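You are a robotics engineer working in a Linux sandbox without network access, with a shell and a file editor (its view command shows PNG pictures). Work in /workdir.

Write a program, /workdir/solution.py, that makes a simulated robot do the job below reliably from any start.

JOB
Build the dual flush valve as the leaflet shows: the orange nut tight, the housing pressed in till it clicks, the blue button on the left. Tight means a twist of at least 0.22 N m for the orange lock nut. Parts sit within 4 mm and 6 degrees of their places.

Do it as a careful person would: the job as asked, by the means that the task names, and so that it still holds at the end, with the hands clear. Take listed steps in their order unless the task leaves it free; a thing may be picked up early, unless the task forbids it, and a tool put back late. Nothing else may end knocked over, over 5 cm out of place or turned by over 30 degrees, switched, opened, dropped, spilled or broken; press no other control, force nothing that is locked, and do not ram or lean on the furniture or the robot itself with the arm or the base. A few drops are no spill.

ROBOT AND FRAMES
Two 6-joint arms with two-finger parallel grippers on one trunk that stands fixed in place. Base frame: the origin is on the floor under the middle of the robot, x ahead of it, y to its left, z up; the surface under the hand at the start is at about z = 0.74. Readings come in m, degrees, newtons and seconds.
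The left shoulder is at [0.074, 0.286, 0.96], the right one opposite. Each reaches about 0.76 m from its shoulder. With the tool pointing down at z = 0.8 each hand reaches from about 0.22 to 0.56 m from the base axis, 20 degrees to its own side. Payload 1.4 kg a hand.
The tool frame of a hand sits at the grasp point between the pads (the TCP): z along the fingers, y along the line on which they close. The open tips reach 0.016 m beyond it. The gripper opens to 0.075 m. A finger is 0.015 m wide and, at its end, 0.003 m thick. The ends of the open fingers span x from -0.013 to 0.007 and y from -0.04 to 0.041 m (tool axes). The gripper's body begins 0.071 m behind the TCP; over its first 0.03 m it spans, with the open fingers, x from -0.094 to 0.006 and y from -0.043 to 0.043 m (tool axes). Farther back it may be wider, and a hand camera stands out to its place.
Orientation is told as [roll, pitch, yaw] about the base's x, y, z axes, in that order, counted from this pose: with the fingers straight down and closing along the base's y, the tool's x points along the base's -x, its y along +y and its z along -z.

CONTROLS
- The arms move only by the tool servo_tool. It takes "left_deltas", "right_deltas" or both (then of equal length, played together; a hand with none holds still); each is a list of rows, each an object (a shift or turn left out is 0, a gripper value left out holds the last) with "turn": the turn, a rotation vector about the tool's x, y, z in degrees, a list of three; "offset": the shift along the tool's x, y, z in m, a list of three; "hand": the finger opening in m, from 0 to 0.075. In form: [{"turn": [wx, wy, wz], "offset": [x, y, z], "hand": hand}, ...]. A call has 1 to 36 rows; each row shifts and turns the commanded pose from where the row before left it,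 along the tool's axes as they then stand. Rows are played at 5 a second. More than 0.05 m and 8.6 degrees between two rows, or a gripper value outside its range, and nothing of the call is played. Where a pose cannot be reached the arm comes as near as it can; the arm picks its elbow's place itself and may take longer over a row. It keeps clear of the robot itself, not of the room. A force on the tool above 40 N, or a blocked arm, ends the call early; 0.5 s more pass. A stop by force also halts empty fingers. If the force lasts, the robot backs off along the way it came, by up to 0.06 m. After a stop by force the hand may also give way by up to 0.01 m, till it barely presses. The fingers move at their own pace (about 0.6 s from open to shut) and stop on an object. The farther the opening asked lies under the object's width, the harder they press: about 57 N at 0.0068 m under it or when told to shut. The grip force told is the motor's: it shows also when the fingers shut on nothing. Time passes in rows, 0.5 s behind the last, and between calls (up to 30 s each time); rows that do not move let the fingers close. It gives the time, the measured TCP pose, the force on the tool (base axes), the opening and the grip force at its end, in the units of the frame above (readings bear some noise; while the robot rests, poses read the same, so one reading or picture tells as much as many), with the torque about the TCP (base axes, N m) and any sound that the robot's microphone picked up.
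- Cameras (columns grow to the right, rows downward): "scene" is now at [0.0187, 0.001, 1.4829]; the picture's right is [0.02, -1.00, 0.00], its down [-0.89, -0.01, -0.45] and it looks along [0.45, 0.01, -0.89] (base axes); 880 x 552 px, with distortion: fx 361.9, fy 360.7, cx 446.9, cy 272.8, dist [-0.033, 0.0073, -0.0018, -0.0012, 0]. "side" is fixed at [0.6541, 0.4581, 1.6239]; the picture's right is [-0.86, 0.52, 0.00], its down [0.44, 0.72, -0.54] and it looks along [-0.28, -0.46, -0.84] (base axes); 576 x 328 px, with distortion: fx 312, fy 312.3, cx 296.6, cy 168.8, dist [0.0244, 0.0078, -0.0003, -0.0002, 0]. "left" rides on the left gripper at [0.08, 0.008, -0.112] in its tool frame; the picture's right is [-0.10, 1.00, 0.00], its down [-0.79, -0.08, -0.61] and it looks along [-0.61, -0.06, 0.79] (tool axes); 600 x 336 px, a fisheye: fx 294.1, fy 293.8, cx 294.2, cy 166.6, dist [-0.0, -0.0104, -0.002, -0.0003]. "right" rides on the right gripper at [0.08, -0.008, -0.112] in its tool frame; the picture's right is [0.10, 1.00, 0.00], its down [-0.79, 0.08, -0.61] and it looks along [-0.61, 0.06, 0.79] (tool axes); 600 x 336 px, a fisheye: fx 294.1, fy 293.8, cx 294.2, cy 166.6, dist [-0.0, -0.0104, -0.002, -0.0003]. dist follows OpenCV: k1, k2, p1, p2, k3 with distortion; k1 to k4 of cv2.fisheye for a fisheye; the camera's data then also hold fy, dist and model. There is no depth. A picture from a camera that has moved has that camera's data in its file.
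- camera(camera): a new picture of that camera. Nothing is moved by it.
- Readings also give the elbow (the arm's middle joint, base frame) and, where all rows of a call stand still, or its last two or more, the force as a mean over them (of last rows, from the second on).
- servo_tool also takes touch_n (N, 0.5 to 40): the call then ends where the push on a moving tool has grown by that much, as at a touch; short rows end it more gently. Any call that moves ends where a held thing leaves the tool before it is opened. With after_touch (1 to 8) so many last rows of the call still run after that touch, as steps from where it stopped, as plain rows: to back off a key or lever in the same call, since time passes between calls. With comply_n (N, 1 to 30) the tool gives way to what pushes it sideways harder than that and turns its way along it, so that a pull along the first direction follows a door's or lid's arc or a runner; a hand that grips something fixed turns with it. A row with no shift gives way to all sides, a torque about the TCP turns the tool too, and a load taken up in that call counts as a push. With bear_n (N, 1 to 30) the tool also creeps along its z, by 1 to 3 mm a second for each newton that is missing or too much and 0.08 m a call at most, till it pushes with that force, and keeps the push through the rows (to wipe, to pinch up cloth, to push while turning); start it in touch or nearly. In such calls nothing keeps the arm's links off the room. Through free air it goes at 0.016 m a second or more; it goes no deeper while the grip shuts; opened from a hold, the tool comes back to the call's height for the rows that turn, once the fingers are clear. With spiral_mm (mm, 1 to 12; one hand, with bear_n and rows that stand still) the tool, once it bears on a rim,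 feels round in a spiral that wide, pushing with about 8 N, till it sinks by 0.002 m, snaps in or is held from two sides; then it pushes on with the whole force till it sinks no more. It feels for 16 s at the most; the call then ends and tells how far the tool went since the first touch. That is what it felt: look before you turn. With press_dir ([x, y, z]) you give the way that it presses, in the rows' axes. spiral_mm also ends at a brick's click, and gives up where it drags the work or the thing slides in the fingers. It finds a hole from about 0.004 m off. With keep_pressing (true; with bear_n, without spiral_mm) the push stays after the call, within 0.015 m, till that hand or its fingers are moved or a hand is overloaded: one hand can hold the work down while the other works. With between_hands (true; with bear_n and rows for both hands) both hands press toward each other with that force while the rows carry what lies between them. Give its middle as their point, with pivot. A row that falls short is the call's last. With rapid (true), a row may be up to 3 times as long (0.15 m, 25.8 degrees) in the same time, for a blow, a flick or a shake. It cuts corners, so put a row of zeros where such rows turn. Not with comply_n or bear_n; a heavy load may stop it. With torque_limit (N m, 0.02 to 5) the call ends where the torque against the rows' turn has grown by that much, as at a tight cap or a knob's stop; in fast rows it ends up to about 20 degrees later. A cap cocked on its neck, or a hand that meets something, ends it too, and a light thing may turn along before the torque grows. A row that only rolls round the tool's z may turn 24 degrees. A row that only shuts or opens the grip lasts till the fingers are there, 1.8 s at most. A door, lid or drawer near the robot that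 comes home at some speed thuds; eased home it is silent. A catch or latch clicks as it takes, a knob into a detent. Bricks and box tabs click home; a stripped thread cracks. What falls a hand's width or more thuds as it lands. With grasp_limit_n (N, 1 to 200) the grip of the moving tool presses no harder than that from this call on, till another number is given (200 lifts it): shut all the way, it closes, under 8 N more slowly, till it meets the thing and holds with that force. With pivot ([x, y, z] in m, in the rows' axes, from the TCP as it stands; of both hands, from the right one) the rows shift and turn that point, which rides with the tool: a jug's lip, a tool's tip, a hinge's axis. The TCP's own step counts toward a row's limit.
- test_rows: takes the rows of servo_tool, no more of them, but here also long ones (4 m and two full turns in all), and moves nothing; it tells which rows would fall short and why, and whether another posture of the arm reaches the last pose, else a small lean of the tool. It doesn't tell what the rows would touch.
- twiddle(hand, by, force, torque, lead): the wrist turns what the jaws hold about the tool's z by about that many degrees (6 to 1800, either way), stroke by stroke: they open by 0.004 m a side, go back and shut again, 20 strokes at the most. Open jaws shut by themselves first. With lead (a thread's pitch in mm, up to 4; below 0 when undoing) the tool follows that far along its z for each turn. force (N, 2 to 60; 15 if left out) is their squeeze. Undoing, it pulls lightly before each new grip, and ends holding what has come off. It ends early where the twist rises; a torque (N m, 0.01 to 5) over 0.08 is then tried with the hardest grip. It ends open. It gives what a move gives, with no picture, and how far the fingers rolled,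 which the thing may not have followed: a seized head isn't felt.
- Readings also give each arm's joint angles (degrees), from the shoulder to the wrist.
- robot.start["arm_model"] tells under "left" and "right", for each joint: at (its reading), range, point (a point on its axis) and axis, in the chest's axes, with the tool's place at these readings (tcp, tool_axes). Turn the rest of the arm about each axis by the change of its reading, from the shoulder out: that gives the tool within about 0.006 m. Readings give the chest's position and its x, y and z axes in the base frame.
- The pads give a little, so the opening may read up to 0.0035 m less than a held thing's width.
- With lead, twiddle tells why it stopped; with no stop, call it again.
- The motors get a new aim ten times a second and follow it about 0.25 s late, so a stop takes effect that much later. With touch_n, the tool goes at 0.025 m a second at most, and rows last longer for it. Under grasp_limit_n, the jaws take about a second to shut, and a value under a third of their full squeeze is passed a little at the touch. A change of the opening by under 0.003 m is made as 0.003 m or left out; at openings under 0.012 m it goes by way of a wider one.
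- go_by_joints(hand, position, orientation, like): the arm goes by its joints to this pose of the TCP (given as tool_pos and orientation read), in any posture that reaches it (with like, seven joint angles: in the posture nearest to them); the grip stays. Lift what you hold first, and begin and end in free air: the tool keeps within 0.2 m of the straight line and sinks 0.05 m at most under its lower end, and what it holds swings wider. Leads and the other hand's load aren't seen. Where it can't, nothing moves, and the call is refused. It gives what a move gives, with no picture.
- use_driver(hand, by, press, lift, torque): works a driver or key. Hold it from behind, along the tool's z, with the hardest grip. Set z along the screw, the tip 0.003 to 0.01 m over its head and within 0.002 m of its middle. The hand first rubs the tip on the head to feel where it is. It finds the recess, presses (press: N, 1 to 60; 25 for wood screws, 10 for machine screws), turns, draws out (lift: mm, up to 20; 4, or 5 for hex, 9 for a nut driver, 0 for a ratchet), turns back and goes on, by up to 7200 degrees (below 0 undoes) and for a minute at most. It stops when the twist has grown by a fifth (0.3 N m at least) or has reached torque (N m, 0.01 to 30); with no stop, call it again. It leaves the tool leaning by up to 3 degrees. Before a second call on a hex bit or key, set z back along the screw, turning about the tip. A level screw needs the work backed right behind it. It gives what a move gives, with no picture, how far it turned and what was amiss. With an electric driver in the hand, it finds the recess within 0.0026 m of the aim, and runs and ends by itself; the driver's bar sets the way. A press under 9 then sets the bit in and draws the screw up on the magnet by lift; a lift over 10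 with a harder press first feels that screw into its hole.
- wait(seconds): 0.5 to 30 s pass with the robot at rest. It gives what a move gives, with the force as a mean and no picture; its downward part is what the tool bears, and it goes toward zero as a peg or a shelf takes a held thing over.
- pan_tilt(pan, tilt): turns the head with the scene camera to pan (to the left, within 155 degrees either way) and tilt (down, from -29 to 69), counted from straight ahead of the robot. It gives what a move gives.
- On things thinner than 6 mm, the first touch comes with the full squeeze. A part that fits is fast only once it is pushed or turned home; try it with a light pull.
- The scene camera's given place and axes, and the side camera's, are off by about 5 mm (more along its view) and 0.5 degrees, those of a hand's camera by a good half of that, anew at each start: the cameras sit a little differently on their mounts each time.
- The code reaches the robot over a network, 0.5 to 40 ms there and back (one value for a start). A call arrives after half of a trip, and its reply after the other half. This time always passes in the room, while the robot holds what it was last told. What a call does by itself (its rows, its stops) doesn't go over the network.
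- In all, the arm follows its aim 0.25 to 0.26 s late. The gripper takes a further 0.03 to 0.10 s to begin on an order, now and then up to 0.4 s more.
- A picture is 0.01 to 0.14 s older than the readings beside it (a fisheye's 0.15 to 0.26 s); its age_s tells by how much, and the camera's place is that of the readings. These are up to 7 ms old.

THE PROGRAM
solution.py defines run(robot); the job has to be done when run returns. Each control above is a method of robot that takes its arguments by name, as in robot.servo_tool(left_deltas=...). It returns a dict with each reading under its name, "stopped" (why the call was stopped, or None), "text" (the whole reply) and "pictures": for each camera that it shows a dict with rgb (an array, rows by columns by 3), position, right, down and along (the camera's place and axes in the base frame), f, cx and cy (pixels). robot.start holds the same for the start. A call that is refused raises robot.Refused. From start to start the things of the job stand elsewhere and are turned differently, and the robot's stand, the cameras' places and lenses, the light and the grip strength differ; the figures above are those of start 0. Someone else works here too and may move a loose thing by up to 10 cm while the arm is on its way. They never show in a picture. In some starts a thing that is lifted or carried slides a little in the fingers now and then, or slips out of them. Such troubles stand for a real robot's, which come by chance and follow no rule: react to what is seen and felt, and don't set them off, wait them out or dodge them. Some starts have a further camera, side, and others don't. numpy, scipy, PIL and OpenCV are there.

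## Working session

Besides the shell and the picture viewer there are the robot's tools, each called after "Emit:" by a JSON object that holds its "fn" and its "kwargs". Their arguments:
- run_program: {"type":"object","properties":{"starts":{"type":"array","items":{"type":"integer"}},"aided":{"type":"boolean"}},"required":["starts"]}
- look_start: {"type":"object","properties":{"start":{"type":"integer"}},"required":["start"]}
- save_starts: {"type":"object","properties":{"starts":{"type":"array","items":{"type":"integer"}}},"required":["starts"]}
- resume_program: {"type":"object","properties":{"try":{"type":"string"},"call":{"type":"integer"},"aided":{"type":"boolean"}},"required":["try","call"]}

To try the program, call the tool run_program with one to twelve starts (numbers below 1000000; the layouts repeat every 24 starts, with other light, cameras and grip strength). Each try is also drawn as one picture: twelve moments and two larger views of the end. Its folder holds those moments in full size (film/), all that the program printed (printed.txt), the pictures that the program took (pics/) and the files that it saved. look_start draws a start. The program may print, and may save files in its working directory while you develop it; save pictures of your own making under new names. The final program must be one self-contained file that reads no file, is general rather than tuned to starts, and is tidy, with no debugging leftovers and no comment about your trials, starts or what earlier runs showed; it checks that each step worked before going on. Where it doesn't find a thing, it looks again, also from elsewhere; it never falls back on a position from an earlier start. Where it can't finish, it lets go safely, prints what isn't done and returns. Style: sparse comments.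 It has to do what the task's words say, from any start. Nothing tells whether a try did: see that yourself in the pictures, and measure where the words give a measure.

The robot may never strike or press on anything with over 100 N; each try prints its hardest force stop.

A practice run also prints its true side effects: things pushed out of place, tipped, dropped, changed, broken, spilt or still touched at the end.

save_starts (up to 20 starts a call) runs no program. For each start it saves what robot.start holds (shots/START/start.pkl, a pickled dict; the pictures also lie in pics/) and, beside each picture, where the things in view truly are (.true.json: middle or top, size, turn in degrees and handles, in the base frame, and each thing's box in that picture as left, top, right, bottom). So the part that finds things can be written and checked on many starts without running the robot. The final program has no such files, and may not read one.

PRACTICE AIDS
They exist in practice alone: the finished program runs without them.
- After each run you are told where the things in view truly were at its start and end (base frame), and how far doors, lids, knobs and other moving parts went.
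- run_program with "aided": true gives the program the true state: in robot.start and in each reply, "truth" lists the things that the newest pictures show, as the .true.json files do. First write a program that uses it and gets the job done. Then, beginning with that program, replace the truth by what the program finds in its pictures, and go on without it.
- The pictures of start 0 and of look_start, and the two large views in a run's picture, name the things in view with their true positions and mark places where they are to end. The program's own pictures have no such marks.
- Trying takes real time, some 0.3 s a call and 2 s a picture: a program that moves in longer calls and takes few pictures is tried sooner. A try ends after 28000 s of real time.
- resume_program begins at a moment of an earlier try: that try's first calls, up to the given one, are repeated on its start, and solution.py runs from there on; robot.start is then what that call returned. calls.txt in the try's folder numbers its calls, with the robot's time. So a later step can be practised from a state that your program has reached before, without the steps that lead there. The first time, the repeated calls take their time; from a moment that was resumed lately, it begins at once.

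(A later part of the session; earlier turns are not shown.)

```bash
cd /workdir && ls && wc -l src/*.py dev/*.py
```

```text
dev
pics
runs
shots
solution.py
src
src_bak3
start0
tools_truth.py
view
   139 src/a_geom.py
   309 src/b_vision.py
   128 src/c_shapes.py
   195 src/d_arm.py
   224 src/e_scene.py
   171 src/f_find.py
   151 src/g_plan.py
   133 src/h_eyes.py
   217 src/i_job.py
    62 dev/base.py
     5 dev/build.py
     4 dev/ck.py
   112 dev/debug.py
    60 dev/exp1.py
    15 dev/exp2.py
    30 dev/exp3.py
    23 dev/fake.py
    69 dev/fit_dims.py
    33 dev/fit_finger.py
    17 dev/kin0.py
    15 dev/lagplot.py
     3 dev/m1.py
     4 dev/m2.py
    16 dev/m3.py
    12 dev/m4.py
    14 dev/m5.py
    16 dev/mont.py
     8 dev/ov.py
    13 dev/plot.py
    24 dev/replay.py
    23 dev/t1.py
    22 dev/t2.py
    19 dev/t3.py
    41 dev/vis.py
  2327 total
```

```bash
cd /workdir && cat src/a_geom.py src/d_arm.py
```

```text
"""Builds the dual flush valve, guided by edge models fitted to the hand cameras' pictures."""
from functools import lru_cache
from itertools import islice, product

import cv2
import numpy as np
from scipy import ndimage
from scipy.linalg import block_diag
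from scipy.spatial.distance import cdist
from scipy.spatial.transform import Rotation

MM = 1e-3
DEG = np.pi / 180
UP = np.array([0.0, 0.0, 1.0])
HANDS = ("left", "right")
SIDE = {"left": 1, "right": -1}
DOWN = np.diag([-1.0, 1.0, -1.0])
TABLE_Z, BOARD_Z = 0.740, 0.749


class Trouble(Exception):
    """A step that did not work out."""


class Halted(Trouble):
    """A move that the robot did not play to its end."""


# ---------------------------------------------------------------- poses

def unit(v):
    return v / np.maximum(np.linalg.norm(v, axis=-1, keepdims=True), 1e-12)


def rot(v):
    return cv2.Rodrigues(np.array(v, float))[0]


def rotvec(r):
    return Rotation.from_matrix(r).as_rotvec()


def pose(p=(0, 0, 0), r=None):
    t = np.eye(4)
    t[:3, 3] = p
    if r is not None:
        t[:3, :3] = r
    return t


def upright(p, yaw=0.0):
    return pose(p, rot(UP * yaw))


def raised(t, height):
    return pose(UP * height) @ t


def inv(t):
    return pose(-t[:3, :3].T @ t[:3, 3], t[:3, :3].T)


def apply(t, points):
    return np.asarray(points) @ t[:3, :3].T + t[:3, 3]


def nudge(t, d):
    """The pose t shifted by d[:3] and turned about its origin by d[3:], in the parent's axes."""
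    return pose(t[:3, 3] + d[:3], rot(d[3:]) @ t[:3, :3])


def gap(a, b):
    """The nudge that takes b to a."""
    return np.r_[a[:3, 3] - b[:3, 3], rotvec(a[:3, :3] @ b[:3, :3].T)]


def yaw_of(t):
    return np.arctan2(t[1, 0] - t[0, 1], t[0, 0] + t[1, 1])


def lean_of(t):
    return np.arccos(np.clip(t[2, 2], -1, 1))


def wrap(angle, period=2 * np.pi):
    return (angle + period / 2) % period - period / 2


def heading(azimuth):
    return np.array([np.cos(azimuth), np.sin(azimuth), 0.0])


def attitude(azimuth, tilt):
    """Tool axes for fingers that point down, leaning by tilt toward azimuth."""
    return rot(UP * azimuth) @ rot((0, -tilt, 0)) @ DOWN


# ---------------------------------------------------------------- arm

def linkage(hand, q):
    """The tool's pose, and a point on each joint's axis with its direction."""
    s = SIDE[hand]
    steps = ((0.06, 0.3 * s, 0.96), (0.02, 0, 0), (0, 0, 0.264), (-0.06, 0, 0.245), (0, 0, 0.074), (0, 0, 0))
    axes = np.array([[0, 0, -s], [0, 1, 0], [0, 1, 0], [0, 1, 0], [-s, 0, 0], [0, 1, 0]], float)
    p, r, points, dirs = np.zeros(3), np.eye(3), [], []
    for step, axis, angle in zip(steps, axes, q):
        p = p + r @ step
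        points.append(p)
        dirs.append(r @ axis)
        r = r @ rot(axis * angle)
    t = pose(p + r @ (0.044, -0.1663 * s, 0), r @ np.array([[1, 0, 0], [0, 0, -s], [0, s, 0]]))
    return t, np.array(points), np.array(dirs)


def forward(hand, q):
    return linkage(hand, q)[0]


def inverse(hand, t):
    s, upper, fore = SIDE[hand], 0.264, np.hypot(0.06, 0.245)
    x, z = t[:3, 0], t[:3, 2]
    wrist = t[:3, 3] - 0.044 * x - 0.1663 * z - (0.06, 0.3 * s, 0.96)
    azimuth = np.arctan2(wrist[1], wrist[0])
    out, across = heading(azimuth), heading(azimuth + np.pi / 2)
    link = unit(z - across * (z @ across))
    knuckle = wrist - 0.074 * link
    radius, height = knuckle @ out - 0.02, knuckle[2]
    c = (radius ** 2 + height ** 2 - upper ** 2 - fore ** 2) / (2 * upper * fore)
    if abs(c) > 1:
        return None
    bend = np.arccos(c)
    q2 = np.arctan2(radius, height) - np.arctan2(fore * np.sin(bend), upper + fore * c)
    q3 = bend + np.arctan2(0.06, 0.245)
    q4 = np.arctan2(link @ out, link[2]) % (2 * np.pi) - q2 - q3
    u = out * link[2] - UP * (link @ out)
    return np.array([-s * azimuth, q2, q3, q4, np.arctan2(z @ link, -s * (z @ across)),
                     s * np.arctan2(t[:3, 1] @ u, x @ u)])


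# ---------------------------------------------------------------- soft arms

LIMITS = np.radians([[-148, 173], [-88, 118], [14, 175], [-88, 88], [2, 178], [-118, 118]])
STIFFNESS = np.array([80.0, 80.0, 80.0, 10.0, 10.0, 10.0])
LAG = np.radians([0.25, 1.0, 0.65, 0.6, 0.6, 0.6])
SCATTER = np.radians([0.05, 0.18, 0.3, 0.12, 0.07, 0.08])
OPEN = 0.075
LINKS = 18

# An arm's error state: joint offsets, sag, base shift, tool shift and turn, and play in the joints.
OFFSET, SAG, BASE, TIP, PLAY = slice(0, 6), slice(6, 9), slice(9, 12), slice(12, 18), slice(18, 24)
PLAY_SPREAD = np.radians([0.2, 0.2, 0.2, 0.3, 0.3, 0.3])
ARM_SPREAD = np.r_[[1.5 * DEG] * 6, [3 * DEG] * 3, [2 * MM] * 3, [1 * MM] * 3, [0.3 * DEG] * 3, PLAY_SPREAD]


def pose_read(reply, hand):
    turn = Rotation.from_euler("xyz", reply[hand + "_orientation"], degrees=True).as_matrix()
    return pose(reply[hand + "_tool_pos"], turn @ DOWN)


def row_between(a, b):
    step = inv(a) @ b
    return {"offset": step[:3, 3].round(4).tolist(), "turn": np.degrees(rotvec(step[:3, :3])).round(2).tolist()}


class Arm:
    """Keeps the commanded joint angles, and a model of where the tool truly is at given readings."""

    def __init__(self, robot, hand, error):
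        self.robot, self.hand, self.error = robot, hand, error
        self.other = self.parent = self.held = None
        self.read(robot.start)
        self.aim = self.q_seen = self.q
        self.lags, self.bias, self.heard = np.array([LAG, LAG]), np.zeros(6), ""
        self.ordered = pose_read(robot.start, hand)
        self.opening = OPEN
        self.told_mount = inv(pose_read(robot.start, hand)) @ Picture(robot.start["pictures"][hand]).told
        self.mount = self.told_mount

    def read(self, reply):
        self.q = inverse(self.hand, pose_read(reply, self.hand))
        if self.q is None:
            self.q = np.radians(np.delete(reply[self.hand + "_joint angles"], 2))
        self.width = reply[self.hand + "_grip_width"]
        self.force = np.array(reply[self.hand + "_contact_force"])
        self.torque = np.array(reply[self.hand + "_wrist_torque"])

    def bend(self, q, error):
        pitch = np.cumsum(q[1:4])
        reach = np.array([0.264 * np.sin(pitch[0]), 0.252 * np.sin(pitch[1] - 0.24), 0.15 * np.sin(pitch[2])])
        sag = np.r_[0, error[SAG] * np.cumsum(reach[::-1])[::-1], 0, 0]
        return error[OFFSET] + sag + error[PLAY]

    def true(self, q, error=None):
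        error = self.error if error is None else error
        return pose(error[BASE]) @ forward(self.hand, q + self.bend(q, error)) @ nudge(np.eye(4), error[TIP])

    def solve(self, tool, margin=3 * DEG):
        """The readings at which the tool is truly at this pose, or None."""
        links = inverse(self.hand, pose(-self.error[BASE]) @ tool @ inv(nudge(np.eye(4), self.error[TIP])))
        if links is None:
            return None
        q = links - self.bend(links - self.bend(links, self.error), self.error)
        return q if np.all((q > LIMITS[:, 0] + margin) & (q < LIMITS[:, 1] - margin)) else None

    @property
    def pose(self):
        return self.true(self.q)

    def jacobian(self, point, q=None):
        tool, points, axes = linkage(self.hand, self.q if q is None else q)
        return np.hstack([np.cross(axes, apply(tool, point) - points), axes]).T

    def balls(self, q, width):
        """Rows of centre and radius that outline the gripper and the arm."""
        gripper = gripper_balls(round(width / MM))
        _, joints, axes = linkage(self.hand, q + self.bend(q, self.error))
        links = [np.linspace(joints[i], joints[i + 1], n) for i, n in ((1, 7), (2, 7), (3, 3))]
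        links = np.vstack(links + [joints[4] + 0.04 * SIDE[self.hand] * axes[4]])
        return np.vstack([np.c_[apply(self.true(q), gripper[:, :3]), gripper[:, 3]], np.c_[links, [0.055] * LINKS]])

    def command(self, aims, rest=3, **options):
        aims = [np.clip(q, LIMITS[:, 0] + 0.3 * DEG, LIMITS[:, 1] - 0.3 * DEG) for q in aims]
        rows, last = [], self.aim
        for aim in aims:
            step = gap(forward(self.hand, aim), forward(self.hand, last))
            n = int(max(np.linalg.norm(step[:3]) / 0.04, np.linalg.norm(step[3:]) / (7 * DEG))) + 1
            for q in np.linspace(last, aim, n + 1)[1:]:
                rows.append(row_between(self.ordered, forward(self.hand, q)))
                self.ordered = self.ordered @ pose(rows[-1]["offset"], rot(np.radians(rows[-1]["turn"])))
            last = aim
        rows += [{}] * rest
        rows[0] = {**rows[0], "hand": self.opening}
        for i in range(0, len(rows), 36):
            try:
                reply = self.robot.servo_tool(**{self.hand + "_deltas": rows[i:i + 36]}, **options)
            except self.robot.Refused as refusal:
                self.reset()
                raise Halted(str(refusal)) from refusal
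            self.read(reply)
            self.other.read(reply)
            self.heard += reply["text"]
            if reply["stopped"] or "out of reach" in reply["text"] or "leant on" in reply["text"]:
                self.reset()
                raise Halted("the %s arm was held up: %s" % (self.hand, reply["stopped"] or "no room"))
        self.aim = last
        return reply

    def reset(self):
        """Makes the present pose the commanded one."""
        self.aim, self.ordered, self.bias = self.q, forward(self.hand, self.q), np.zeros(6)
        angles = Rotation.from_matrix(self.ordered[:3, :3] @ DOWN).as_euler("xyz", degrees=True)
        try:
            self.read(self.robot.go_by_joints(hand=self.hand, position=self.ordered[:3, 3].tolist(), orientation=angles.tolist(),
                                              like=np.insert(np.degrees(self.q), 2, 0).tolist()))
        except self.robot.Refused as refusal:
            print("The %s arm keeps its last command: %s" % (self.hand, refusal))

    def lag(self, way):
        return np.where(way < 0, -self.lags[0], self.lags[1])

    def learn(self, moved):
        """Notes how far the joints that moved through free air trail their aims."""
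        lead = self.aim - self.q
        for way, lags in zip((-1, 1), self.lags):
            seen = np.clip(way * lead, 0.5 * LAG, 2 * LAG)
            lags += 0.4 * (way * moved > 0.2 * DEG) * (seen - lags)

    def follow(self, path, rest=4, bias=None, **options):
        """Goes through these readings, aiming ahead of each joint by its friction and, to press, by bias."""
        lead, last, aims = np.clip(self.aim - self.bias - self.q, -1.5 * LAG, 1.5 * LAG), self.q, []
        moved, pressing = np.zeros(6), bias is not None
        biases = np.linspace(self.bias, bias if pressing else np.zeros(6), len(path) + 1)[1:]
        for q, self.bias in zip(path, biases):
            moves = np.abs(q - last) > 0.15 * DEG
            lead = np.where(moves, self.lag(q - last), lead)
            moved = np.where(moves, q - last + moved * (moved * (q - last) > 0), moved)
            last = np.where(moves, q, last)
            aims.append(q + lead + self.bias)
        reply = self.command(aims, rest, **options)
        if not pressing:
            self.learn(moved * (np.abs(moved) > 0.8 * DEG))
        return reply

    def glide(self, goal, frame, step=10 * MM, push=None, **options):
        """Takes a frame that rides on the tool straight to goal, pressing down there with push newtons."""
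        start = self.pose @ frame
        way = gap(goal, start)
        rows = int(max(np.linalg.norm(way[:3]) / step, np.linalg.norm(way[3:]) / (6 * DEG))) + 2
        path = [self.solve(nudge(start, way * share) @ inv(frame), 0) for share in np.linspace(0, 1, rows + 1)[1:]]
        if any(q is None for q in path):
            raise Trouble("the way is out of reach")
        bias = None if push is None else -push * self.jacobian(frame[:3, 3], path[-1])[2] / STIFFNESS
        return self.follow(path, bias=bias, **options)

    def relax(self):
        self.bias = np.zeros(6)
        self.command(np.linspace(self.aim, self.q, 4)[1:])

    def trim(self, goal, frame, weights):
        """One small step that brings the frame riding on the tool nearer to goal, by as few joints as will do."""
        miss = weights @ gap(goal, self.pose @ frame)
        slopes = weights @ self.jacobian(frame[:3, 3])
        before, lead, best = self.q, self.aim - self.q, (np.inf, None)
        for code in range(1, 64):
            use = (code >> np.arange(6) & 1) > 0
            step = np.zeros(6)
            part = slopes[:, use]
            step[use] = np.linalg.solve(part.T @ part + np.eye(use.sum()) / (3 * DEG) ** 2, part.T @ miss)
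            slack = np.clip(1 - lead / self.lag(step), 0, 1)
            noise = use * SCATTER * (1 + 0.5 * slack) * np.linalg.norm(slopes, axis=0)
            best = min(best, (np.sum((miss - slopes @ step) ** 2) + np.sum(noise ** 2), code, step))
        step = best[2]
        lag = self.lag(step)
        self.command([np.where(step != 0, self.q + step + lag * np.maximum(lead / lag + 0.05, 0.9), self.aim)])
        self.learn(self.q - before)

    def settle(self, goal, frame, weights, tries=10):
        for _ in range(tries):
            if self.miss(goal, frame, weights) < 1:
                return
            self.trim(goal, frame, weights)

    def miss(self, goal, frame, weights):
        miss = weights @ gap(goal, self.pose @ frame)
        return max(np.hypot(*miss[:2]), abs(miss[2]), np.hypot(*miss[3:5]), abs(miss[5]))

    def set_fingers(self, opening, rest=6, **options):
        self.opening = float(np.clip(opening, 0, OPEN))
        return self.command([self.aim], rest, **options)


def within(sideways, height, lean, yaw):
    """Weights for misses of a pose, from what is allowed in mm and degrees."""
    return np.diag(1 / np.array([sideways * MM, sideways * MM, height * MM, lean * DEG, lean * DEG, yaw * DEG]))
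```

```bash
cd /workdir && cat src/e_scene.py src/c_shapes.py
```

```text
# ---------------------------------------------------------------- what is known of the scene

def spread(centre, sizes, origin):
    """Nudges of a frame at origin that shift and turn it about the pose centre by these mm and degrees."""
    r = centre[:3, :3]
    swing = np.cross(r.T, origin - centre[:3, 3]).T
    return np.block([[r, swing], [np.zeros((3, 3)), r]]) * (np.array(sizes) * np.repeat([MM, DEG], 3))


class Fixture:
    def __init__(self, shape, state):
        self.shape, self.state, self.parent = shape, state, None

    @property
    def pose(self):
        return upright((self.state[0], self.state[1], BOARD_Z), self.state[2])


ROUND = 24


class Part:
    """A part rides on its parent: the board, the outlet or an arm. Measures are given in mm and N.

    seat: its place in the outlet's frame; gates: its heights there when it meets its guides and the collar;
    grips: rows of height, width and the azimuths from which the fingers may come; play: how far it may
    miss its guides; drop: how far over its seat it is let go; push: the hardest push to send it home.
    """

    def __init__(self, name, shape, tint, symmetry, seat, gates, grips, guides=(), play=0.8, drop=0, squeeze=18, push=9):
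        self.name, self.shape, self.tint, self.symmetry = name, shape, tint, symmetry
        self.seat, self.gates, self.drop = pose(np.array(seat) * MM), np.atleast_1d(gates) * MM, drop * MM
        self.entry = self.gates[0]
        self.grips, self.guides, self.play, self.squeeze, self.push = grips, guides, play, squeeze, push
        self.height = shape.skin[:, 2].max()
        self.parent = self.local = None

    @property
    def pose(self):
        return self.parent.pose @ self.local

    @property
    def level(self):
        """How high its foot is over the board."""
        return self.pose[2, 3] - BOARD_Z

    def attach(self, parent, world):
        self.parent, self.local = parent, inv(parent.pose) @ world


def valve_parts():
    """The parts in the leaflet's order."""
    around, across, square = range(0, 360, 15), (90, 270), (0, 90, 180, 270)
    seal = Part("red seal", seal_shape(), "red", ROUND, (0, 0, 30.8), 70, [(15, 24, around)], squeeze=5, push=21)
    tube = Part("overflow tube", tube_shape(), "grey", ROUND, (0, 0, 45.8), 70, [(55, 20, around), (68, 20, around)])
    green = Part("green float", float_shape(20), "green", ROUND, (0, 0, 51.5), 125.8, [(14, 35, around)], [tube])
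    blue = Part("blue float", float_shape(30), "blue", ROUND, (0, 0, 71.5), 125.8, [(18, 35, around)], [tube])
    cage = Part("cage", cage_shape(), "pale", ROUND, (0, 0, 35.5), (101.5, 35.5), [(75, 43, around)], [blue], 0.7)
    nut = Part("orange nut", nut_shape(), "orange", ROUND, (0, 0, 35.5), (102.5, 35.5), [(19, 57.4, around)], [cage], 0.6)
    legs = [Part(name, leg_shape(), "pale", ROUND, (0, y, 20), 34.8, [(g, 12, around) for g in (85, 110)], play=0.6)
            for name, y in (("left leg", SOCKET_Y), ("right leg", -SOCKET_Y))]
    bridge = Part("bridge", bridge_shape(), "pale", 2, (0, 0, 145), 156, [(g, 32, across) for g in (9, 12)], legs, 0.5)
    housing = Part("button housing", housing_shape(), "pale", 2, (0, 0, 148), 156,
                   [(20, 34, across), (20, 60, (0, 180))], [bridge], 0.5, squeeze=40, push=27)
    buttons = [Part(tint + " button", button_shape(dot), tint, 4, (0, y, 132), (158, 146), [(47, 22.4, square)], [housing], 0.6, 3)
               for tint, dot, y in (("blue", 6.5, 13.8), ("green", 3.5, -13.8))]
    return [seal, tube, green, blue, cage, nut, *legs, bridge, housing, *buttons]


class Scene:
    """One Kalman filter over both arms' errors and the places of board and outlet."""

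    def __init__(self, robot):
        self.robot = robot
        self.state = np.r_[np.zeros(48), 0.46, 0.03, 0, 0.46, 0.03, 0]
        self.cov = np.diag(np.r_[ARM_SPREAD, ARM_SPREAD, np.zeros(6)] ** 2)
        self.arms = [Arm(robot, hand, self.state[24 * i:24 * i + 24]) for i, hand in enumerate(HANDS)]
        self.arms[0].other, self.arms[1].other = self.arms[::-1]
        self.board, self.outlet = Fixture(board_shape(), self.state[48:51]), Fixture(outlet_shape(), self.state[51:])
        self.anchors = self.arms + [self.board, self.outlet]
        self.parts = valve_parts()
        self.loosen(0.05, 2 * DEG, 0.02)

    def loosen(self, shift, turn, apart=0.1):
        """Allows for board and outlet having moved, together and a share of that apart."""
        self.cov[48:, 48:] += np.kron([[1, 1], [1, 1 + apart ** 2]], np.diag([shift, shift, turn]) ** 2)

    def shoot(self, arm):
        picture = Picture(self.robot.camera(camera=arm.hand)["pictures"][arm.hand])
        picture.arm, picture.width, picture.mount = arm, arm.width, arm.mount
        q = inverse(arm.hand, picture.told @ inv(arm.told_mount))
        arm.q = arm.q if q is None else q
        return picture

    def _age(self):
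        keep, fresh = np.ones(54), np.zeros(54)
        for i, arm in enumerate(self.arms):
            share = np.exp(-np.abs(arm.q - arm.q_seen) / (12 * DEG) - 0.003)
            keep[24 * i:][PLAY], fresh[24 * i:][PLAY] = share, (1 - share ** 2) * PLAY_SPREAD ** 2
            arm.q_seen = arm.q
        self.state *= keep
        self.cov = self.cov * np.outer(keep, keep) + np.diag(fresh)
        self.loosen(0.05 * MM, 0.02 * DEG, 1.0)

    def _nudges(self, change):
        """How a change of the state would nudge the anchors."""
        before, kept = [a.pose for a in self.anchors], self.state.copy()
        self.state += change
        after = [a.pose for a in self.anchors]
        self.state[:] = kept
        return np.concatenate([gap(a, b) for a, b in zip(after, before)])

    def screens(self, things, place):
        out = [(thing, thing.shape, place(thing), 1 * MM) for thing in things]
        return out + [(arm, gripper_solid(round(arm.width / MM)), place(arm), 1.5 * MM) for arm in self.arms]

    def fit(self, pictures, free=None, tries=60):
        """Fits board, outlet and the free parts, each with its spread, to new pictures. Nothing is taken over yet."""
        free = free or {}
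        self._age()
        values, vectors = np.linalg.eigh(self.cov)
        root = vectors * np.sqrt(np.maximum(values, 0))
        u, s, vt = np.linalg.svd(np.array([self._nudges(1e-3 * c) for c in root.T]).T / 1e-3, full_matrices=False)
        things = self.anchors + list(free)
        known = [self.board, self.outlet] + [part for part in self.parts if part.parent]
        start = {thing: thing.pose for thing in self.anchors}

        def world(thing, x):
            base = start[thing] if thing in start else world(thing.parent, x) @ thing.local
            return nudge(base, x[6 * things.index(thing):][:6]) if thing in things else base

        terms = []
        for picture in pictures:
            def place(thing, arm=picture.arm):
                return lambda x: inv(world(arm, x) @ arm.mount) @ world(thing, x)
            screens = self.screens(known, place)
            for thing in things[2:]:
                others = [screen[1:] for screen in screens if screen[0] is not thing]
                terms.append(Term(picture, thing.shape, place(thing), others, thing=thing))
        fit = Fit(terms, block_diag((u * s)[:, :18], *free.values()), tries)
        fit.gain, fit.poses = root @ vt[:18].T, {thing: world(thing, fit.x) for thing in things}
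        return fit

    def accept(self, fit):
        self.state += fit.gain @ fit.z[:18]
        self.cov -= fit.gain @ (np.eye(18) - np.linalg.inv(fit.info)[:18, :18]) @ fit.gain.T
        for thing, world in fit.poses.items():
            if thing.parent:
                thing.local = inv(fit.poses[thing.parent]) @ world
        for term in fit.terms:
            term.picture.camera = inv(fit.poses[self.board]) @ fit.poses[term.picture.arm] @ term.picture.arm.mount

    def fit_mount(self, arm, pictures):
        """Finds how the camera sits from pictures of the fingers."""
        terms = [Term(picture, finger_edges(picture.width), lambda x: inv(nudge(arm.told_mount, x))) for picture in pictures]
        fit = Fit(terms, np.repeat([3 * MM, 0.3 * DEG], 3))
        arm.mount = nudge(arm.told_mount, fit.x)
        return fit.support > 0.5

    def mouth(self, part):
        """The part's pose as it meets its guides, where these stand now."""
        if not part.guides:
            return self.outlet.pose @ pose((*part.seat[:2, 3], part.entry))
        tops = np.array([apply(guide.pose, guide.height * UP) for guide in part.guides])
        yaw = yaw_of(self.outlet.pose)
        if len(tops) == 2:
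            yaw = np.arctan2(tops[1, 0] - tops[0, 0], tops[0, 1] - tops[1, 1])
        elif part.symmetry != ROUND:
            yaw += wrap(yaw_of(part.guides[0].pose) - yaw, np.pi)
        return upright((*tops.mean(0)[:2], BOARD_Z + part.entry), yaw) @ pose((*part.seat[:2, 3], 0))

    def course(self, part, level):
        """Where the part belongs at this height on its way from its guides' mouth to its seat."""
        place = raised(self.mouth(part), level - part.entry)
        if part.symmetry == ROUND:
            place[:2, 3] += np.clip((part.entry - level) / (40 * MM), 0, 1) * (self.outlet.pose @ part.seat - place)[:2, 3]
        return place

    def sight(self, picture):
        """Finds the outlet anew by its yellow strip."""
        arm, kept, best = picture.arm, (self.state.copy(), self.cov.copy()), (0.0, None)
        ends = (STRIP + [[0, 30, 0], [0, -30, 0]]) * MM

        def expected(change):
            self.state += change
            pixels = picture.project(apply(inv(arm.pose @ arm.mount) @ self.outlet.pose, ends)).ravel()
            self.state -= change
            return pixels

        for pixels in strip_ends(picture, arm.pose @ arm.mount):
            self.loosen(0.05, 5 * DEG, 0.02)
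            mean = self.state.copy()
            for _ in range(4):
                here = expected(0)
                slopes = np.array([expected(step) - here for step in 1e-5 * np.eye(54)]).T / 1e-5
                gain = self.cov @ slopes.T @ np.linalg.inv(slopes @ self.cov @ slopes.T + 9 * np.eye(4))
                self.state[:] = mean + gain @ (pixels.ravel() - here + slopes @ (self.state - mean))
            self.cov -= gain @ slopes @ self.cov
            fit = self.fit([picture], tries=200)
            if fit.count(self.outlet) > 120 and fit.backing(self.outlet) > max(best[0], 0.4):
                self.accept(fit)
                best = fit.backing(self.outlet), (self.state.copy(), self.cov.copy(), picture.camera)
            self.state[:], self.cov = kept[0], kept[1].copy()
        if best[1]:
            self.state[:], self.cov, picture.camera = best[1]
        return best[1] is not None


def strip_ends(picture, camera):
    """For each yellow patch of about the strip's size, the pixels of its left and right end."""
    red, green, blue = np.moveaxis(picture.rgb, 2, 0)
    yellow = (np.minimum(red, green) - blue) / (np.maximum(red, green) + 20)
    raised = yellow - cv2.morphologyEx(yellow, cv2.MORPH_OPEN, np.ones((25, 25), np.uint8))
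    labels, count = ndimage.label((raised > 0.2) & (green > 0.65 * red) & (red > 0.8 * green))
    for label in 1 + np.flatnonzero(np.bincount(labels.ravel())[1:] > 40):
        pixels = np.argwhere(labels == label)[:, ::-1]
        rays = picture.rays(pixels) @ camera[:3, :3].T
        spots = camera[:3, 3] + rays * ((BOARD_Z + STRIP[2] * MM - camera[2, 3]) / np.minimum(rays[:, 2:], -0.1))
        middle = spots.mean(0)
        sizes, axes = np.linalg.eigh(np.cov(spots[:, :2].T))
        width, length = np.sqrt(12 * np.abs(sizes))
        if 0.04 < length < 0.08 and 0.005 < width < 0.018 and middle[0] < 0.62:
            half = np.r_[axes[:, 1], 0] * np.sign(axes[1, 1]) * length / 2
            yield picture.project(apply(inv(camera), [middle + half, middle - half]))
# ---------------------------------------------------------------- gripper, fixtures and parts

FINGER_TIP = 16 * MM
FINGER_BACK = np.array([(6.6, 3.0, 15), (6.65, 3.7, 11), (6.7, 4.35, 7), (6.75, 5.8, -1), (6.8, 7.2, -10),
                        (6.9, 11.0, -20), (7.0, 14.8, -29), (7.05, 18.05, -37), (7.1, 21.3, -45), (7.2, 24.45, -53)])
FINGER_FACE = np.array([(-5.8, 0.1, 14), (-11.1, 0.1, 8), (-16.3, 0.1, 2), (-25.7, 0.7, -8), (-35.5, 1.4, -19),
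                        (-44.7, 1.9, -30)])


def finger_edges(width):
    shape, w = Shape(), width / 2 / MM
    for s in (-1, 1):
        for path, out in ((FINGER_BACK, s), (FINGER_FACE, -s)):
            path = (path + (0, w, 0)) * (1, s, 1)
            for a, b in zip(path, path[1:]):
                shape.line(a, b, (0, out, 0), BRIGHT, 2.0)
        for k in (0.6, 0.7, 0.8):
            shape.line((6.6, s * (w + k), 16), (6.6, s * (w + k + 1.3), 16), (1, 0, 1), BRIGHT)
    return shape


@lru_cache(None)
def gripper_solid(millimetres):
    shape, w = Shape(), millimetres / 2
    for s in (-1, 1):
        common = [(1, 0, 0, 7), (0, -s, 0, -w), (-1, 0, 0.9, 18.4), (0, 0, 1, 16), (0, 0, -1, 75)]
        shape.hull(common + [(0, s, 0.165, w + 5.4)])
        shape.hull(common + [(0, s, 0.4, w + 3), (0, s, 0, w + 27)])
    return shape.box(50, 64, -90, -63, (-42, 0)).tube(30, -200, -90, 0, (-44, 0))


@lru_cache(None)
def gripper_balls(millimetres):
    """Rows of centre and radius that outline the gripper, its camera and the wrist."""
    w, balls = millimetres / 2, []
    for z in (16, 13, 10, 6, 2, -3, -9, -16, -24, -32, -40, -48, -56):
        thick = np.interp(-z, -FINGER_BACK[:, 2], FINGER_BACK[:, 1])
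        far = np.interp(-z, (-16, -2, 30, 48), (-4, -16.5, -46, -90))
        for k in np.linspace(0, 1, int((6.6 - far) / (5 if z > 0 else 10)) + 2):
            for y in (w, w + thick * (1 - 0.5 * k)):
                balls += [(6.6 + (far - 6.6) * k, s * y, z, 0.03 * (16 - z)) for s in (-1, 1)]
    span = max(w + 18, 42)
    balls += [(x, y, -74, 11) for x in np.linspace(-86, -2, 8) for y in np.linspace(-span, span, 9)]
    balls += [(x, 0, -120, 5) for x in range(0, 80, 10)] + [(86, y, -119, 18) for y in (-8, 8)]
    balls += [(-44, 0, z, 36) for z in (-110, -130, -150, -170)]
    return np.array(balls) * MM


SOCKET_Y = 45.0
PEGS = ((65, -115), (65, -165))
HOLDERS = ((65, -240), (65, -300))
MAT_X, MAT_HALF = -20.4, (147.1, 387.9)
STRIP = np.array([-46.7, 0, 11.6])


def outlet_shape():
    s = Shape().rect(55, 75, 11.6, step=4).box(55, 75, 0, 11.6)
    s.rect(5.2, 30, STRIP[2], STRIP[:2], -unit(np.array([1, 0.8, -1.8])))
    s.rect(27, 56.1, 17.2, trim=3, step=3).box(27, 56.1, 11.6, 17.2)
    s.circle(25, 35.5).circle(19, 35.5).wall(25, 19, 35.5).tube(25, 17.2, 35.5, 19).tube(19, 17.2, 28)
    s.wall(6, 31.5, 67).circle(4.2, 70).tube(6, 20, 68.5)
    for at in ((0, SOCKET_Y), (0, -SOCKET_Y)):
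        s.circle(10, 34.8, at).circle(6.2, 33.8, at, BRIGHT).wall(10, 19, 34.8, at).tube(10, 17.2, 34.8, 7.2, at)
    return s


def board_shape():
    s = Shape().rect(*MAT_HALF, 0, (MAT_X, 0), BRIGHT, 8).box(150, 390, -9, 0, (MAT_X, 0))
    for at in PEGS:
        s.circle(13, 25.6, at).circle(2.9, 25.6, at, BRIGHT).wall(13, 2, 25.6, at).tube(13, 0, 25.6, 2.9, at)
    for at in HOLDERS:
        s.circle(11.1, 13.7, at).wall(11.1, 1, 13.7, at).tube(11.1, 0, 13.7, 6.2, at)
    return s


def sleeve(shape, outer, z0, z1, bore):
    return shape.circle(outer, z0).circle(outer, z1).wall(outer, z0, z1).tube(outer, z0, z1, bore)


def seal_shape():
    s = sleeve(Shape(), 17.8, 0, 4.1, 6.5).filled_ring(15, 2).filled_ring(9.5, 12)
    return s.circle(12, 14.8).wall(12, 4.1, 14.8).tube(12, 0, 14.8, 6.5).circle(6.5, 14.8).circle(6.5, 0)


def tube_shape():
    s = sleeve(Shape(), 14, 0, 5.7, 6.5).filled_ring(8, 10, 40, 70)
    return s.circle(10, 80).wall(10, 5.7, 80).tube(10, 0, 80, 6.5).circle(6.5, 80).circle(6.5, 0)


def float_shape(height):
    s = sleeve(Shape(), 17.5, 0, height, 11.3).filled_ring(14.5, 3, height - 3)
    return s.circle(11.3, height - 0.3).circle(11.3, 0.3)


def cage_shape():
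    s = sleeve(sleeve(Shape(), 24.7, 0, 4, 18.5), 21.5, 73, 82, 18.5).filled_ring(21, 2, 78)
    return s.circle(18.5, 82).circle(18.5, 0).wall(21.5, 8, 73).tube(21.5, 4, 73, 18.5)


def nut_shape():
    s = sleeve(Shape(), 28.7, 0, 19, 25.3).filled_ring(26.5, 5, 16)
    return s.tube(28.7, 15, 19, 22).circle(22, 19).circle(25.3, 0)


def leg_shape():
    s = Shape().wall(6, 1, 125.3).circle(6, 125.3).circle(6, 0).tube(6, 0, 125.3).filled([0], [0], range(20, 125, 8))
    return s.wall(3.5, 125.3, 135).circle(3, 136).tube(3.2, 125.3, 136)


def bridge_shape():
    s = Shape().filled((-12, 12), range(-50, 51, 10), [6]).filled([0], (-32, 32), [6])
    for z in (0, 11):
        s.rect(15.5, 55.5, z, trim=3).rect(9.3, 21.4, z, hint=BRIGHT)
        s.circle(3.9, z, (0, SOCKET_Y), BRIGHT).circle(3.9, z, (0, -SOCKET_Y), BRIGHT)
    return s.box(15.5, 55.5, 0, 11)


def housing_shape():
    s = Shape().rect(17, 30, 24, trim=2).rect(17, 30, 8, trim=2).box(17, 30, 8, 24).block(9, 21, 0, 8)
    s.filled((-14.5, 14.5), range(-28, 29, 7), [23])
    for y in (-13.8, 13.8):
        s.rect(12.2, 12.6, 24, (0, y), BRIGHT)
    return s


def button_shape(dot):
    s = Shape().block(11.2, 11.2, 26, 48).filled((-9, 9), (-9, 9), (28, 37, 46))
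    return s.circle(dot, 48, hint=-BRIGHT).wall(2.5, 1, 26).tube(2.5, 0, 26)
```

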